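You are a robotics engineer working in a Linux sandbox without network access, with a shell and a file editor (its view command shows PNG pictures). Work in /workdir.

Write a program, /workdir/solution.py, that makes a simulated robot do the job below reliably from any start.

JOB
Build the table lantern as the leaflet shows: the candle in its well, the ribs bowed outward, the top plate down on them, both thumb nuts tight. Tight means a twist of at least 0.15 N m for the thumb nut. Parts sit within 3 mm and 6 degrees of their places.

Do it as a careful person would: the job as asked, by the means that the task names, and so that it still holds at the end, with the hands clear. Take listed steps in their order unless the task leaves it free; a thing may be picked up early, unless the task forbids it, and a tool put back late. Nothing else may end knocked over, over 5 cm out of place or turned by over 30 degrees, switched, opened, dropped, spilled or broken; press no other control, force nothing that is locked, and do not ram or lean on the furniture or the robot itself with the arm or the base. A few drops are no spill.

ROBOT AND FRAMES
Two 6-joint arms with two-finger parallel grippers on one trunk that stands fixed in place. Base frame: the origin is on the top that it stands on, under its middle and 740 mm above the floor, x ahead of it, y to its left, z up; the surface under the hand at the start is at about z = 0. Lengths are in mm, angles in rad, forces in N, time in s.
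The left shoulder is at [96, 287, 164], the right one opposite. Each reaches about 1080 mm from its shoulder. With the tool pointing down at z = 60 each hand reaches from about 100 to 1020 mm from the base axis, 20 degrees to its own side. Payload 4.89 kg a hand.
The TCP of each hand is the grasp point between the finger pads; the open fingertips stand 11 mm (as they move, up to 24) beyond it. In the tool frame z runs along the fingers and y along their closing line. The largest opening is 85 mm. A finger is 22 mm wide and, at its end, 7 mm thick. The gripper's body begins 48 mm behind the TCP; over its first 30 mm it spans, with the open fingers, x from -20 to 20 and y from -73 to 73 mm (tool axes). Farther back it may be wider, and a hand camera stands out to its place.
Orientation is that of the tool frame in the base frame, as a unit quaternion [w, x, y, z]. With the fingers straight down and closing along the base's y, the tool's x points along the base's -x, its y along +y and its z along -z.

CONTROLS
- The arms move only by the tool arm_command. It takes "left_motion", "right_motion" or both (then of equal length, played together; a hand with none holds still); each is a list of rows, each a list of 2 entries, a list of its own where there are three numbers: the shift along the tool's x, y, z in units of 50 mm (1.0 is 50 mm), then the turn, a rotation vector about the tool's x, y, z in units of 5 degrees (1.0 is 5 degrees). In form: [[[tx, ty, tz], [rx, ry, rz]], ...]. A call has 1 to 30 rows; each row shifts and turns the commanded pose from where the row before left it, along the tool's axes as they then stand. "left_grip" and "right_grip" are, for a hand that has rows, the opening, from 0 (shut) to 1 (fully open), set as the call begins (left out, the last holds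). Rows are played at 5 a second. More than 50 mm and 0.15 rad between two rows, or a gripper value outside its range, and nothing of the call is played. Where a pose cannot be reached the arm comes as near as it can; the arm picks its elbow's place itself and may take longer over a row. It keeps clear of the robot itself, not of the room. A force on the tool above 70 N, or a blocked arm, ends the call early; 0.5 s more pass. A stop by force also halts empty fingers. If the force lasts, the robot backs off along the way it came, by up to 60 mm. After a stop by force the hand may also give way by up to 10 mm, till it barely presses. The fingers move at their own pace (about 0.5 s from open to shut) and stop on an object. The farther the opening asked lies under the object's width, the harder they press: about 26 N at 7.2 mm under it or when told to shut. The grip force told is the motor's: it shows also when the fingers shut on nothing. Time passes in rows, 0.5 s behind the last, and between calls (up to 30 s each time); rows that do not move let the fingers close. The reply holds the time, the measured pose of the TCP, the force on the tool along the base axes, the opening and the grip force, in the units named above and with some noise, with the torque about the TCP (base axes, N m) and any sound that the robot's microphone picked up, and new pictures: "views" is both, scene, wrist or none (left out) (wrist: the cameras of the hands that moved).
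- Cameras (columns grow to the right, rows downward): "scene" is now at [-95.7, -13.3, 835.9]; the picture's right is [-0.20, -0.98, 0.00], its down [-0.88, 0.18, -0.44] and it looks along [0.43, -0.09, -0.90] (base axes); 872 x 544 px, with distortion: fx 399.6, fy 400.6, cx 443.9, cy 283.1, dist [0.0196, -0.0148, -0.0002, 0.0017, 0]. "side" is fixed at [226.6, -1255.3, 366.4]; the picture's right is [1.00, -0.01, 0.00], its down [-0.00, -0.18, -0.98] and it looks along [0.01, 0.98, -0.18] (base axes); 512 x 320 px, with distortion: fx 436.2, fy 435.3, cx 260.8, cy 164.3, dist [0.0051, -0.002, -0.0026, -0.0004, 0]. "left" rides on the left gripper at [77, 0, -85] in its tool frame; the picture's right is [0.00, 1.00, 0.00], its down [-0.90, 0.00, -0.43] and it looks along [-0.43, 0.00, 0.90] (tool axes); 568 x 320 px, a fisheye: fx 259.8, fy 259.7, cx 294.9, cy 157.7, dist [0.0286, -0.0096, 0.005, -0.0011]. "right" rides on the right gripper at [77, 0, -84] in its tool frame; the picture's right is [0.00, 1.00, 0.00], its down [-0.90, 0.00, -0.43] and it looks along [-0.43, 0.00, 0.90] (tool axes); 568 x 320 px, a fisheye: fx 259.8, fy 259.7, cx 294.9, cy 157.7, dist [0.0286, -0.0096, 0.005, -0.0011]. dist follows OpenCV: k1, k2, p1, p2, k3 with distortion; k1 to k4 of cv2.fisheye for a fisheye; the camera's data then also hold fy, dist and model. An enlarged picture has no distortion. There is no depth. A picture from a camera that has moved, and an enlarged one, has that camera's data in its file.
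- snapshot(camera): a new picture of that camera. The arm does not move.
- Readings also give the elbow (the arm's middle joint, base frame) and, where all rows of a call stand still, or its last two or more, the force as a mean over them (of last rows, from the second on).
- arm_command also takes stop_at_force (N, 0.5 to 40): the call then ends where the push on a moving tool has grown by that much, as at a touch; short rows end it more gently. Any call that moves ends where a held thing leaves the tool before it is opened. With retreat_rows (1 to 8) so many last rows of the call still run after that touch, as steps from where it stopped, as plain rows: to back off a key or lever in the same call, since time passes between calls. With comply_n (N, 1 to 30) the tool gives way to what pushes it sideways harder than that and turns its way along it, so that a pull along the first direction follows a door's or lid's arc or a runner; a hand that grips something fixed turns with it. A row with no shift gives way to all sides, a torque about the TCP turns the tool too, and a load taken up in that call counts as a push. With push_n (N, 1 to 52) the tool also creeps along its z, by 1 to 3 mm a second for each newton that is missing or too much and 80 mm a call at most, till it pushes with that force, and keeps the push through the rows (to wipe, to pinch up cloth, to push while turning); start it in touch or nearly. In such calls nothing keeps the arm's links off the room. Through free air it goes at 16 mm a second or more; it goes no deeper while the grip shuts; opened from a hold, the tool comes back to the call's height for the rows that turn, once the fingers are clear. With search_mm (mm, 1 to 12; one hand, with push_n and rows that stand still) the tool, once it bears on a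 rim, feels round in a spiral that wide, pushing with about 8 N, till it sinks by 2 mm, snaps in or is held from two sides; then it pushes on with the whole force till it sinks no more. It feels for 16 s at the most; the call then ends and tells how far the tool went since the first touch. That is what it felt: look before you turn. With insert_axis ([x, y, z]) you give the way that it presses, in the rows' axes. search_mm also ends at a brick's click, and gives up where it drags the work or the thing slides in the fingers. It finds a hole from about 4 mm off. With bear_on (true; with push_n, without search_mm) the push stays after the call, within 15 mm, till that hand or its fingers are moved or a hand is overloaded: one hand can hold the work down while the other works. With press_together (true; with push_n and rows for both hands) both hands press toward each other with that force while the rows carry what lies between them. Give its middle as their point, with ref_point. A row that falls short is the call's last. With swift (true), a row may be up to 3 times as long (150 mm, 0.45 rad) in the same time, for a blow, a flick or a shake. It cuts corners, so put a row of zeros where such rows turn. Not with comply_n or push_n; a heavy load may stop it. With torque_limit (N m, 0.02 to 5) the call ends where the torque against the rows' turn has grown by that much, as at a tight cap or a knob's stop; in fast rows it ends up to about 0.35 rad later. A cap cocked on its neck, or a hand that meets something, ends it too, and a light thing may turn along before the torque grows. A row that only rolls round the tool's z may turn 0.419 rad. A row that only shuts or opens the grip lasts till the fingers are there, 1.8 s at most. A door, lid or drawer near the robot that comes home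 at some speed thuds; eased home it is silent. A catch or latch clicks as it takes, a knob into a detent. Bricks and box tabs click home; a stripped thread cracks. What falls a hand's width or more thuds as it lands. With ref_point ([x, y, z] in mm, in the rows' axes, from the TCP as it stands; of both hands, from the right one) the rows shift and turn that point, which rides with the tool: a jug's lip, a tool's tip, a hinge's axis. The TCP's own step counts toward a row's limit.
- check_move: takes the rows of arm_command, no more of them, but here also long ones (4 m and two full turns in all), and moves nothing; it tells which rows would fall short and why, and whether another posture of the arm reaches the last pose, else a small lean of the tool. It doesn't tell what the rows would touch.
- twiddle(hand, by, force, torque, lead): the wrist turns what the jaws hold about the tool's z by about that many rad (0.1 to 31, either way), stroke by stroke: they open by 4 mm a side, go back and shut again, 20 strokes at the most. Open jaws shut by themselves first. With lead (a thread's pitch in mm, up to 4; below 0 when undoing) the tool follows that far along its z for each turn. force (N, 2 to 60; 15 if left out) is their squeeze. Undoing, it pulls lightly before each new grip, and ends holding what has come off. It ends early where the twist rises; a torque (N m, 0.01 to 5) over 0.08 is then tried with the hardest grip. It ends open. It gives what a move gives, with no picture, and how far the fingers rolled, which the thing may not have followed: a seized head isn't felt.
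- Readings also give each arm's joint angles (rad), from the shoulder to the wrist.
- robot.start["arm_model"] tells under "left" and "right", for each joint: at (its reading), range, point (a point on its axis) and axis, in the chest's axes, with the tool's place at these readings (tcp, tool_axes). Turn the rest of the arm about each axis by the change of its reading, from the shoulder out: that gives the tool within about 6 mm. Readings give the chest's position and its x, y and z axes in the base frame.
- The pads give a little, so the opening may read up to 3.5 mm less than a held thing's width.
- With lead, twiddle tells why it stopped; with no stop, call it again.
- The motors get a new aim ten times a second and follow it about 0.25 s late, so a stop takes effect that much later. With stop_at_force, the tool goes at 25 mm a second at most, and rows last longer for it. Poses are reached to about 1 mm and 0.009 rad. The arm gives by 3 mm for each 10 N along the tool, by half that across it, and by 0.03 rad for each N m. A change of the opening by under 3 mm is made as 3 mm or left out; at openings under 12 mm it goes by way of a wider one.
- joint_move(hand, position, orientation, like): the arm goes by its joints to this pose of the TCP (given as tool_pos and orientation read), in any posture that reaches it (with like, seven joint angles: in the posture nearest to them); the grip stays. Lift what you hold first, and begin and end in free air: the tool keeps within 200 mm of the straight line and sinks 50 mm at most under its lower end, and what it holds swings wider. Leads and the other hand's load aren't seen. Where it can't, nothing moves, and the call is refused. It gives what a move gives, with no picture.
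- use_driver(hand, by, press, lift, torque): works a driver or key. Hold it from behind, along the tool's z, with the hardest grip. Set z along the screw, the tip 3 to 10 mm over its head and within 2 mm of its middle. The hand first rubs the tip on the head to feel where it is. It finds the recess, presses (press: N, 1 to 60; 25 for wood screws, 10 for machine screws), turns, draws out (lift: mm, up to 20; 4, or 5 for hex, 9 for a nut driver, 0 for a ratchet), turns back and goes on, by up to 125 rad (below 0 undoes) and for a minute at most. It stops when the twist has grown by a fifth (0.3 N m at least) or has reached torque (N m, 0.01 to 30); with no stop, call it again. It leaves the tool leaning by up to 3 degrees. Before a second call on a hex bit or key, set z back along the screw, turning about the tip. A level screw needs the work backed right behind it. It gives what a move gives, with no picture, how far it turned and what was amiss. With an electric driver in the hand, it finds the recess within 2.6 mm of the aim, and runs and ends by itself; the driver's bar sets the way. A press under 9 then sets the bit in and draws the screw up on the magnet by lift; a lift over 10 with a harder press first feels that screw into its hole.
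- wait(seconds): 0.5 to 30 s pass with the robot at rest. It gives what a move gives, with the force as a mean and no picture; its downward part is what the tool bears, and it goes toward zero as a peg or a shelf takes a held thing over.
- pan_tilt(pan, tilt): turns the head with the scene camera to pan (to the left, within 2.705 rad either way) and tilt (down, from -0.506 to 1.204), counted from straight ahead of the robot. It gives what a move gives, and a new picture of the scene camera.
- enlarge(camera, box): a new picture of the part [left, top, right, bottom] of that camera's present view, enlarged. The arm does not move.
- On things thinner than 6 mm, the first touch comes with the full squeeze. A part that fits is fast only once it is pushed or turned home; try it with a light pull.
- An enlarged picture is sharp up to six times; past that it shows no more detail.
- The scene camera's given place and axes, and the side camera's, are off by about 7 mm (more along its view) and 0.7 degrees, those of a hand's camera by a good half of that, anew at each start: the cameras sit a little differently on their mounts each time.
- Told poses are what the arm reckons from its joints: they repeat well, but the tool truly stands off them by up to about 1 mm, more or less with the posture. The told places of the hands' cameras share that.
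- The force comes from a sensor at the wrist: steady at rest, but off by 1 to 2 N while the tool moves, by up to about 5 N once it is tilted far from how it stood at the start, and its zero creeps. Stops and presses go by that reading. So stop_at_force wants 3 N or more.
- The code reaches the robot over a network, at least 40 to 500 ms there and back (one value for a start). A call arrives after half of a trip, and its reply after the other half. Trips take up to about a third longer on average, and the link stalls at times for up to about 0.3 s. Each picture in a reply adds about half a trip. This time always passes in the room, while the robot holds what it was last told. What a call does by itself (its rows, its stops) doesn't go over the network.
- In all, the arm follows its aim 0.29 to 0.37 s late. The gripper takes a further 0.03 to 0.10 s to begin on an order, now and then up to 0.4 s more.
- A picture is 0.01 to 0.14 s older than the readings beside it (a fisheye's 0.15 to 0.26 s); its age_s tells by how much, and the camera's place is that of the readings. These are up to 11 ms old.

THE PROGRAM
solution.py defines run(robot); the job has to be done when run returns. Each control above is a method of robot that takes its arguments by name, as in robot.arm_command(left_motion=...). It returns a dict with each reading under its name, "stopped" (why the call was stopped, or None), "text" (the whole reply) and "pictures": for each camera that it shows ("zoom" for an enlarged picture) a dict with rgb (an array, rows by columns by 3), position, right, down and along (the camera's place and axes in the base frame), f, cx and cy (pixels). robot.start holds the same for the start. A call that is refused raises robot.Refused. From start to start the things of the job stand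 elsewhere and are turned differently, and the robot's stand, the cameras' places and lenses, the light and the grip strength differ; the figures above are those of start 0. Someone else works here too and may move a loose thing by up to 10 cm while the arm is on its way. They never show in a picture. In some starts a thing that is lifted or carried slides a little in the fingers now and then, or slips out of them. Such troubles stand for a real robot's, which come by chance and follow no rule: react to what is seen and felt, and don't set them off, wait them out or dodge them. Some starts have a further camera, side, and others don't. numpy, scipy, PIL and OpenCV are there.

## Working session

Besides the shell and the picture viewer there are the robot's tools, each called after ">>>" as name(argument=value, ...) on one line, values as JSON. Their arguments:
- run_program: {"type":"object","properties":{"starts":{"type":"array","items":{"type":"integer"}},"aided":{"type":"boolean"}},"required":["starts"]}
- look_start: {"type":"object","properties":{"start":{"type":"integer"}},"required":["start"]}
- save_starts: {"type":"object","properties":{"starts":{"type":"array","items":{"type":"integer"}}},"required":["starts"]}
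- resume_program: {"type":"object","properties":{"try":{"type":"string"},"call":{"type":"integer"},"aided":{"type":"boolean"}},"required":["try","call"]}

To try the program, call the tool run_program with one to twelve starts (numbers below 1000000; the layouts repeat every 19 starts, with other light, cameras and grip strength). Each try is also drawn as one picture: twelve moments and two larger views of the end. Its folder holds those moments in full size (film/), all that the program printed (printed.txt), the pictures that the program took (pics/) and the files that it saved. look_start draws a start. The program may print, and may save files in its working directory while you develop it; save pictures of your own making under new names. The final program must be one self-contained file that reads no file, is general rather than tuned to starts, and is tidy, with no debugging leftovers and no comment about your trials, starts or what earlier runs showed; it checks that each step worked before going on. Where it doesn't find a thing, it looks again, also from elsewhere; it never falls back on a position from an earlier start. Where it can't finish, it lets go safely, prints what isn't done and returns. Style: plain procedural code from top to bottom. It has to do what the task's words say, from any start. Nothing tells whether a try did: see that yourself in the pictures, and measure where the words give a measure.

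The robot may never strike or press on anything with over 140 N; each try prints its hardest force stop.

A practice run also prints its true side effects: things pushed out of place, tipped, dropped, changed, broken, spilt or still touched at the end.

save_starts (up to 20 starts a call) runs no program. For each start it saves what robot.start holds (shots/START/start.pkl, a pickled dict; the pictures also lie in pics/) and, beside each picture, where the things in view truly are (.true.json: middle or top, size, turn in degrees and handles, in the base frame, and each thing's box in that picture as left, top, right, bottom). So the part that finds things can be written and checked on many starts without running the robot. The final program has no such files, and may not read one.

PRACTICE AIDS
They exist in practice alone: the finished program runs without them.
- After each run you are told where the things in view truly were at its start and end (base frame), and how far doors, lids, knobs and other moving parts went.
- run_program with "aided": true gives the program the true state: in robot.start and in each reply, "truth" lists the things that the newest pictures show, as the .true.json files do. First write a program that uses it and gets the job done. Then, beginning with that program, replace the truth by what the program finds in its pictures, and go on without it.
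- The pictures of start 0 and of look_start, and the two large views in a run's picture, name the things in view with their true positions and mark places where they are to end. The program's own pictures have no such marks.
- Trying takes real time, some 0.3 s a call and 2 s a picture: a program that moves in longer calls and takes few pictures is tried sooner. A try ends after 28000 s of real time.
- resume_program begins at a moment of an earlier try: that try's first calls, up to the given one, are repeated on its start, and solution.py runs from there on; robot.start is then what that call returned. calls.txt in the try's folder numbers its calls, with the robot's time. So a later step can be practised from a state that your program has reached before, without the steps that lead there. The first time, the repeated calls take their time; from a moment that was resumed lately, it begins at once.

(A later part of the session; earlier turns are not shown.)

```bash
cd /workdir; ls; wc -l src/*.py dev/*.py; cat src/p1_arm.py
```

```text
__pycache__
dev
pics
runs
shots
solution.py
src
src_033
start0
tmp
   442 src/p1_arm.py
   153 src/p2_parts.py
   406 src/p3_see.py
   327 src/p4_look.py
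   474 src/p5_do.py
   109 dev/debug.py
    28 dev/e1.py
    26 dev/e2.py
    24 dev/e3.py
    30 dev/e4.py
    34 dev/e5.py
    34 dev/e6.py
    32 dev/e7.py
    24 dev/e8.py
    14 dev/e9.py
    25 dev/fake.py
    72 dev/fit0.py
     8 dev/fits.py
    10 dev/geo1.py
    11 dev/geo2.py
    16 dev/geo3.py
    71 dev/lib0.py
    14 dev/mkstate.py
    15 dev/mont.py
    26 dev/off.py
    18 dev/plan.py
    16 dev/rect.py
     6 dev/state.py
    11 dev/t1.py
    25 dev/t10.py
    14 dev/t11.py
    16 dev/t12.py
    14 dev/t13.py
    14 dev/t2.py
    21 dev/t3.py
    21 dev/t4.py
    17 dev/t5.py
    27 dev/t6.py
    27 dev/t7.py
    17 dev/t8.py
    14 dev/t9.py
    29 dev/t_maps.py
    45 dev/t_wp.py
    40 dev/x1.py
    36 dev/x2.py
    18 dev/x3.py
    85 dev/x4.py
     8 dev/x5.py
     7 dev/x6.py
    49 dev/x7.py
    41 dev/x8.py
  3061 total
"""Builds the table lantern: candle, six ribs, top plate, two thumb nuts.

Lengths are in mm and angles in rad. A pose is a 4 x 4 matrix in the base frame.
"""
import cv2
import numpy as np
from scipy import ndimage
from scipy.spatial import cKDTree
from scipy.spatial.distance import cdist
from scipy.spatial.transform import Rotation

HANDS = ('left', 'right')
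OTHER = {'left': 'right', 'right': 'left'}
UP = np.array([0, 0, 1.0])
DOWN = np.diag([-1.0, 1.0, -1.0, 1.0])
STILL = [[[0, 0, 0], [0, 0, 0]]]
NO_BALLS = np.zeros((0, 4))

readings = {}   # the robot's newest readings
arms = {}       # per hand: the arm's shape, commanded pose, opening, camera and load
things = {}     # per part: its kind and its pose, as last seen
room = {}       # the walls and whatever else stays put
dice = np.random.default_rng(0)


class Trouble(Exception):
    """A step did not go as it should."""


# ---------------------------------------------------------------- poses

def shift(x=0.0, y=0.0, z=0.0):
    pose = np.eye(4)
    pose[:3, 3] = x, y, z
    return pose


def turn(x=0.0, y=0.0, z=0.0):
    pose = np.eye(4)
    pose[:3, :3] = Rotation.from_rotvec([x, y, z]).as_matrix()
    return pose


def above(pose, height):
    return shift(z=height) @ pose


def behind(pose, distance):
    return pose @ shift(z=-distance)


def inverse(pose):
    return np.linalg.inv(pose)


def apply(pose, points):
    return np.asarray(points) @ pose[:3, :3].T + pose[:3, 3]


def unit(vectors):
    return vectors / (np.linalg.norm(vectors, axis=-1, keepdims=True) + 1e-12)


def rotvec(pose):
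    return Rotation.from_matrix(pose[..., :3, :3]).as_rotvec()


def yaw_of(pose):
    return np.arctan2(pose[1, 0], pose[0, 0])


def apart(a, b):
    """Distance and angle between two poses."""
    return np.linalg.norm(a[:3, 3] - b[:3, 3]), np.linalg.norm(rotvec(inverse(a) @ b))


def straight(a, b, step):
    """Poses from a (left out) to b along a line, at most step apart."""
    distance, angle = apart(a, b)
    count = max(1, int(np.ceil(max(distance / step, angle / min(0.14, step / 150)))))
    spin, way = rotvec(inverse(a) @ b), b[:3, 3] - a[:3, 3]
    return [shift(*way * k / count) @ a @ turn(*spin * k / count) for k in range(1, count + 1)]


# ---------------------------------------------------------------- the arms' shape

def arm_shape(start, hand):
    """Link lengths and joint ranges, from the robot's own model."""
    model = start['arm_model'][hand]
    points, axes = np.array(model['point']), np.array(model['axis'])
    in_plane = points - np.outer((points - points[0]) @ axes[1], axes[1])
    return dict(foot=points[0] + start['chest position'], side=np.sign(axes[0][2]),
                upper=np.linalg.norm(in_plane[3] - in_plane[1]),
                fore=np.linalg.norm(in_plane[4] - in_plane[3]),
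                offset=(points[5] - points[0]) @ axes[1],
                wrist=abs((points[6] - points[5]) @ axes[5]),
                tool=abs((model['tcp'] - points[5]) @ axes[6]),
                range=np.delete(np.array(model['range']), 2, 0))


def joints_for(hand, poses):
    """The six joint angles for each pose; the elbow is straight where it is out of reach."""
    arm = arms[hand]
    poses = np.reshape(poses, (-1, 4, 4))
    x, z = poses[:, :3, 0], poses[:, :3, 2]
    wrist = poses[:, :3, 3] - arm['tool'] * z - arm['foot']
    sine = arm['offset'] / np.hypot(*wrist[:, :2].T)
    heading = np.arctan2(wrist[:, 1], wrist[:, 0]) - np.arcsin(sine.clip(-1, 1))
    ahead = np.c_[np.cos(heading), np.sin(heading), 0 * heading]
    across = np.cross(UP, ahead)
    link = unit(np.cross(z, across))
    reach = wrist - arm['wrist'] * link
    out, up = (reach * ahead).sum(1), reach[:, 2]
    cosine = (out**2 + up**2 - arm['upper']**2 - arm['fore']**2) / (2 * arm['upper'] * arm['fore'])
    elbow = np.arccos(cosine.clip(-1, 1)) * (abs(sine) < 0.95)
    lean = np.arctan2(out, up) - np.arctan2(arm['fore'] * np.sin(elbow), arm['upper'] + arm['fore'] * np.cos(elbow))
    pitch = lean + elbow + np.arctan2(link[:, 2], (link * ahead).sum(1))
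    swing = np.arccos((arm['side'] * (z * across).sum(1)).clip(-1, 1))
    roll = np.arctan2(-(x * np.cross(z, link)).sum(1), -(x * link).sum(1))
    return np.c_[arm['side'] * heading, lean, elbow, pitch, swing, arm['side'] * roll]


def joints_now(hand):
    return joints_for(hand, arms[hand]['aim'])[0]


def posture(hand, joints):
    """The tool's poses and the arm's links (end, end, radius) at these joint angles."""
    arm = arms[hand]
    heading, lean, elbow, pitch, swing, roll = np.reshape(joints, (-1, 6)).T[..., None]
    side = arm['side']
    ahead = np.hstack([np.cos(heading), side * np.sin(heading), 0 * heading])
    inward = side * np.cross(UP, ahead)
    foot = arm['foot'] + 0 * ahead
    bend = foot + arm['upper'] * (np.sin(lean) * ahead + np.cos(lean) * UP)
    end = bend + arm['fore'] * (np.sin(lean + elbow) * ahead + np.cos(lean + elbow) * UP)
    link = np.cos(lean + elbow - pitch) * ahead - np.sin(lean + elbow - pitch) * UP
    z = np.cos(swing) * inward + side * np.sin(swing) * np.cross(inward, link)
    x = -np.cos(roll) * link - side * np.sin(roll) * np.cross(z, link)
    knuckle = end + abs(arm['offset']) * inward
    wrist = knuckle + arm['wrist'] * link
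    poses = np.tile(np.eye(4), (len(z), 1, 1))
    poses[:, :3] = np.stack([x, np.cross(z, x), z, wrist + arm['tool'] * z], axis=2)
    links = [(foot - 130 * UP, foot + 15 * UP, 76), (foot, foot + 160 * inward, 68),
             (foot + 138 * inward, bend + 138 * inward, 60), (bend + 160 * inward, bend, 66),
             (bend + 7 * inward, end + 7 * inward, 52), (end - 20 * inward, knuckle, 48),
             (knuckle - 30 * link, wrist, 48), (wrist - 30 * z, wrist + (arm['tool'] - 165) * z, 44)]
    return poses, links


def finger_tip(width):
    """How far the fingertips stand beyond the TCP at this opening."""
    return np.sqrt(57.5**2 - (width / 2 - 5.7)**2) - 33.0


def hand_boxes(width):
    """The fingers (8), knuckles (6), body and camera (4) as boxes (low corner, high corner) in the tool frame."""
    face, tip = width / 2, finger_tip(width)
    knee = tip - 44.5
    finger = np.array([[[-11, face, knee + 5], [11, face + 7, tip]],
                       [[-7.5, face, knee], [7.5, face + 13.5, tip - 6]],
                       [[-14.5, face, knee - 13], [14.5, face + 20, knee + 4]],
                       [[-14, face, knee - 13], [14, face + 32, knee - 1]],
                       [[-14, 0, knee - 28], [14, face / 2 + 52, knee - 13]],
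                       [[-14, 0, -95], [14, face / 4 + 64, knee - 28]],
                       [[-19.5, 0, -90], [19.5, max(face + 14, 20), knee - 8]]])
    mirrored = np.sort(finger * [1, -1, 1], axis=1)
    body = [[[-58, -18, -170], [38, 18, -77]], [[-29, -29, -170], [29, 29, -85]], [[-18, -41, -170], [18, 41, -85]],
            [[30, -20, -115], [100, 20, -76]]]
    return np.vstack([finger[:4], mirrored[:4], finger[4:], mirrored[4:], body])


# ---------------------------------------------------------------- keeping clear

def beads(a, b, radius, step):
    """Balls (x, y, z, radius) strung from a to b."""
    count = int(np.linalg.norm(np.subtract(b, a)) / step) + 2
    return np.c_[np.linspace(a, b, count), np.full(count, radius)]


def placed(pose, balls):
    return np.c_[apply(pose, balls[:, :3]), balls[:, 3]]


def arm_balls(hand, joints):
    """An arm with its hand, as balls."""
    poses, links = posture(hand, joints)
    face = arms[hand]['width'] / 2
    balls = [beads(a[0], b[0], radius + 15, 30) for a, b, radius in links]
    palm = [beads([0, -45, -65], [0, 45, -65], 42, 30), beads([0, 0, -110], [0, 0, -140], 58, 30), beads([0, 0, -95], [78, 0, -95], 40, 30)]
    fingers = [beads([0, side * (face + 2), 10], [0, side * (face + 17), -30], 20, 12) for side in (-1, 1)]
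    return np.vstack(balls + [placed(poses[0], np.vstack(palm + fingers))])


def obstacles(hand, other_at=None, skip=()):
    """All that this hand's arm has to keep clear of, as balls; of the other arm just the foot, unless its joints are given."""
    other, foot = OTHER[hand], arms[OTHER[hand]]['foot']
    balls = [*room['fixed'].values(), beads(foot - 130 * UP, foot + 15 * UP, 90, 30) if other_at is None else arm_balls(other, other_at)]
    return np.vstack(balls + [placed(thing['pose'], BALLS[thing['kind']]) for name, thing in things.items()
                              if name not in skip and name != arms[hand]['load']])


def link_gap(a, b, points):
    """Distances from points (n or 1, m, 3) to the segments from a to b (n, 3)."""
    way, to = (b - a)[:, None], points - a[:, None]
    along = np.clip((to * way).sum(2) / (way * way).sum(2), 0, 1)
    return np.linalg.norm(to - along[..., None] * way, axis=2)


def clearance(hand, joints, balls, width, load=None):
    """For each posture, the room that the hand, its load (balls in the tool frame) and the arm have to spare."""
    joints = np.reshape(joints, (-1, 6))
    low, high = arms[hand]['range'].T
    leeway = np.c_[joints - low, high - joints, (joints[:, 2] - 0.15) / 3, 1.35 - abs(joints[:, 4] - np.pi / 2)].min(1)
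    valid = leeway > 0
    result = np.where(valid, 200 * leeway - 10, -1000)
    if not valid.any():
        return result
    poses, links = posture(hand, joints[valid])
    boxes = hand_boxes(width)
    corners = np.array([[box[i, 0], box[j, 1], box[k, 2], 0] for box in boxes for i, j, k in np.ndindex(2, 2, 2)])
    outer = corners if load is None else np.vstack([corners, load])
    points = outer[:, :3] @ poses[:, :3, :3].transpose(0, 2, 1) + poses[:, None, :3, 3]
    gaps = [8 * (points[..., 2] - outer[:, 3] - room['floor']).min(1), (room['walls'] - points[..., :2]).min((1, 2)) - 15]
    for index, (a, b, radius) in enumerate(links):
        if index > 0:
            gaps.append((link_gap(a, b, balls[None, :, :3]) - balls[:, 3]).min(1) - radius - 5)
            gaps.append((room['walls'] - np.maximum(a, b)[:, :2]).min(1) - radius - 10)
            gaps.append(np.minimum(a, b)[:, 2] - radius - 10)
        if index < 5:
            gaps.append((link_gap(a, b, points) - outer[:, 3]).min(1) - radius - 15)
        if index < 3:
            gaps += [link_gap(a, b, np.stack([c, d], 1)).min(1) - radius - size - 10 for c, d, size in links[5:]]
    gaps = np.min(gaps, axis=0)
    for index, pose in enumerate(poses):
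        near = placed(inverse(pose), balls)
        near = near[np.linalg.norm(near[:, :3], axis=1) - near[:, 3] < 190]
        if len(near):
            outside = np.maximum(boxes[:, None, 0] - near[:, :3], near[:, :3] - boxes[:, None, 1])
            distance = np.linalg.norm(np.maximum(outside, 0), axis=2) + np.minimum(outside.max(2), 0)
            gaps[index] = min(gaps[index], (distance - near[:, 3]).min())
            if load is not None:
                distance = np.linalg.norm(load[:, None, :3] - near[:, :3], axis=2)
                gaps[index] = min(gaps[index], (distance - near[:, 3] - load[:, 3:]).min())
    result[valid] = np.minimum(result[valid], gaps)
    return result


def load_balls(hand):
    """What the hand carries, as balls in the tool frame, with room for it to slide down in the fingers."""
    name = arms[hand]['load']
    if name is None:
        return None
    balls = placed(arms[hand]['hold'], BALLS[things[name]['kind']][::2])
    return np.vstack([balls, balls[1::2] + [*arms[hand]['aim'][2, :3] * -25, 0]])


def sweep(hand, a, b, step):
    """Postures along the straight joint move from a (left out) to b, the tool going at most step (or a row's turn) between them."""
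    poses = posture(hand, np.linspace(a, b, 60))[0]
    lengths = np.linalg.norm(np.diff(poses[:, :3, 3], axis=0), axis=1) / step
    angles = np.linalg.norm(rotvec(inverse(poses[:-1]) @ poses[1:]), axis=1) / 0.14
    gone = np.r_[0, np.cumsum(np.maximum(np.maximum(lengths, angles), abs(b - a).max() / 59 / 0.2) + 1e-9)]
    shares = np.interp(np.linspace(0, gone[-1], int(gone[-1]) + 2), gone, np.linspace(0, 1, 60))
    return a + shares[1:, None] * (b - a)


def find_route(hand, goal, balls, width, margin=12.0):
    """Postures that lead from where the arm is to the goal pose without touching anything, or None."""
    arm, load = arms[hand], load_balls(hand)
    ends = joints_for(hand, [arm['aim'], goal])
    spare = clearance(hand, ends, balls, width, load)
    if spare[1] < 0:
        return None
    needed = max(min(margin, spare.min() - 1), -25)
    known = {}

    def free(a, b):
        key = (a.tobytes(), b.tobytes())
        if key not in known:
            postures = sweep(hand, a, b, 15)[::-1]
            known[key] = all(clearance(hand, postures[k::4], balls, width, load).min(initial=needed) >= needed for k in (0, 2, 1, 3))
        return known[key]

    def raised(pose, height):
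        return shift(z=max(0, height - pose[2, 3])) @ pose

    routes = [[ends[0], *joints_for(hand, [raised(arm['aim'], height), raised(goal, height)]), ends[1]]
              for height in (0, 120, 200, 260, 330, 400, 480)]
    for route in routes:
        if all(free(a, b) for a, b in zip(route, route[1:])):
            return route
    exits = [[route[k] for route in routes if free(ends[k - 1], route[k])] for k in (1, 2)]
    for attempt in range(300 if all(exits) else 0):
        first, last = (options[dice.integers(len(options))] for options in exits)
        via = first + dice.random() * (last - first) + dice.normal(size=6) * [0.5, 0.4, 0.5, 0, 0, 0.5]
        via[3] = via[1] + via[2] + (first + last)[1:4] @ [-0.5, -0.5, 0.5]
        if clearance(hand, via, balls, width, load)[0] >= needed and free(first, via) and free(via, last):
            return [ends[0], first, via, last, ends[1]]
    return find_route(hand, goal, balls, width, 3.0) if needed > 3 else None


def plan(hand, goal, later=(), width=None, alone=False):
    """Routes (hand, postures) that bring this hand to the goal and leave it room for later poses; or None.
    The other arm first makes way if it has to, unless this hand is to move alone."""
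    other, width = OTHER[hand], width or arms[hand]['width']
    joints, now = joints_for(hand, [arms[hand]['aim'], goal, *later]), joints_now(other)
    needed = [np.vstack([arm_balls(hand, each) for each in postures]) for postures in (joints[1:], np.linspace(*joints[:2], 5)[:-1])]

    def gaps(park):
        balls = arm_balls(other, park)
        return np.array([(cdist(balls[:, :3], mine[:, :3]) - balls[:, 3:] - mine[:, 3]).min() for mine in needed])

    parks, in_the_way = now[None], obstacles(other, joints[0])
    if not alone and gaps(now).min() < 40:
        parks = np.array([[heading, lean, elbow, lean + elbow, np.pi / 2, np.clip(now[5], -1.5, 1.5)]
                          for heading in np.arange(-2.0, 2.01, 0.2)
                          for lean, elbow in ((0.1, 1.3), (0.05, 0.8), (-0.25, 1.5), (-0.3, 0.9), (-0.6, 1.5), (0.4, 0.5))])
        parks = np.vstack([now, parks[clearance(other, parks, in_the_way, arms[other]['width'], load_balls(other)) > 10]])
    merits = np.array([np.minimum(gaps(park), 70) @ [1, 0.5] - 12 * abs(park - now)[:3].sum() for park in parks])
    for index in np.argsort(-merits)[:5]:
        park = parks[index]
        if clearance(hand, joints[1:], arm_balls(other, park), width).min() > (-5 if alone else 0):
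            aside = find_route(other, posture(other, park)[0][0], in_the_way, arms[other]['width']) if index else []
            route = aside is not None and find_route(hand, goal, obstacles(hand, park), width)
            if route:
                return [(other, aside), (hand, route)]
    return None


def rooms_at(hand, poses, width, rises=(0,), backs=(), skip=(), load=None):
    """For each tool pose, the least clearance at these distances above and behind it, given that the other arm can make way."""
    poses, balls = np.reshape(poses, (-1, 4, 4)), obstacles(hand, None, skip)
    spare = np.full(len(poses), 1000.0)
    for moved in [above(poses, rise) for rise in rises] + [behind(poses, back) for back in backs]:
        open_ = spare > -5
        spare[open_] = np.minimum(spare[open_], clearance(hand, joints_for(hand, moved[open_]), balls, width, load))
    return spare


def effort(hand, poses):
    """How far the arm's joints are from each pose."""
    return abs(joints_for(hand, poses) - joints_now(hand)) @ [2, 1, 1, 0, 1, 0.5]


# ---------------------------------------------------------------- moving

def note(reply):
    readings.update({key: value for key, value in reply.items() if key != 'pictures'})
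    return reply


def tool_pose(hand):
    w, x, y, z = readings[hand + '_orientation']
    pose = shift(*readings[hand + '_tool_pos'])
    pose[:3, :3] = Rotation.from_quat([x, y, z, w]).as_matrix()
    return pose


def follow(hand):
    """Corrects the commanded pose from the readings where the arm has ended up off it, and keeps track of the load."""
    arm, aim, told = arms[hand], arms[hand]['aim'], tool_pose(hand)
    distance, angle = apart(aim, told)
    if distance > 1.5:
        aim[:3, 3] = told[:3, 3]
    if angle > 0.012:
        aim[:3, :3] = told[:3, :3]
    if arm['load']:
        things[arm['load']]['pose'] = told @ arm['hold']


def play(robot, hand, poses, **options):
    """Leads the tool through the poses. Returns why it was stopped, or None."""
    arm = arms[hand]
    whole = np.array([arm['aim'], *poses])
    for first in range(0, len(poses), 30):
        chain = whole[first:first + 31]
        steps = inverse(chain[:-1]) @ chain[1:]
        rows = [[(step[:3, 3] / 50).tolist(), (np.degrees(rotvec(step)) / 5).tolist()] for step in steps]
        reply = note(robot.arm_command(**{hand + '_motion': rows}, **options))
        arm['aim'] = chain[-1].copy()
        follow(hand)
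        if arm['load'] and 'left the tool' in (reply['stopped'] or ''):
            raise Trouble(f'the {arm["load"]} has slipped out of the fingers')
        if reply['stopped']:
            return reply['stopped']
    return None


def slide(robot, hand, goal, step=40, **options):
    """Moves the tool to the goal in a straight line. Returns why it was stopped, or None."""
    return play(robot, hand, [*straight(arms[hand]['aim'], goal, step), goal], **options)


def wrist_roll(hand, poses):
    """Where the wrist's last joint stands at these poses, counted clockwise as seen from behind the tool."""
    return arms[hand]['side'] * joints_for(hand, poses)[:, 5]


def roll(robot, hand, to, step=0.4, **options):
    """Turns the tool about its own axis till the wrist's last joint stands there. Returns why it was stopped, or None."""
    angle = to - wrist_roll(hand, arms[hand]['aim'])[0]
    count = int(abs(angle) / step) + 1
    rows = [[[0, 0, 0], [0, 0, np.degrees(angle / count) / 5]]] * count
    reply = note(robot.arm_command(**{hand + '_motion': rows + STILL}, **options))
    arms[hand]['aim'] = arms[hand]['aim'] @ turn(z=angle)
    follow(hand)
    return reply['stopped']


def set_fingers(robot, hand, width):
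    note(robot.arm_command(**{hand + '_motion': STILL * 2, hand + '_grip': width / 85}))
    arms[hand]['width'] = max(readings[hand + '_width'], 0.0)
    follow(hand)


def drive(robot, routes):
    """Takes the arms along their routes, one after the other."""
    for hand, route in routes:
        legs = [posture(hand, sweep(hand, a, b, 45))[0] for a, b in zip(route, route[1:]) if abs(a - b).max() > 1e-6]
        if legs:
            stopped = play(robot, hand, [pose for leg in legs for pose in (*leg, leg[-1])])
            distance, angle = apart(tool_pose(hand), legs[-1][-1])
            if stopped or distance > 8 or angle > 0.03:
                raise Trouble(f'the {hand} arm did not get there: {stopped}')


def go(robot, hand, goal, later=(), alone=False):
    """Takes the tool to the goal pose by a free way."""
    routes = plan(hand, goal, later, alone=alone)
    if routes is None:
        raise Trouble(f'the {hand} arm has no free way')
    drive(robot, routes)


def rise(robot, hand, height, step=25):
    """Lifts the hand straight up by this much, or as far as it has room."""
    arm = arms[hand]
    poses = np.array([arm['aim'], *straight(arm['aim'], above(arm['aim'], height), step)])
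    spare = clearance(hand, joints_for(hand, poses), obstacles(hand, joints_now(OTHER[hand])), arm['width'])
    count = np.cumprod(spare > min(spare[0], 2) - 2).sum()
    play(robot, hand, [*poses[1:count], poses[count - 1]])
```

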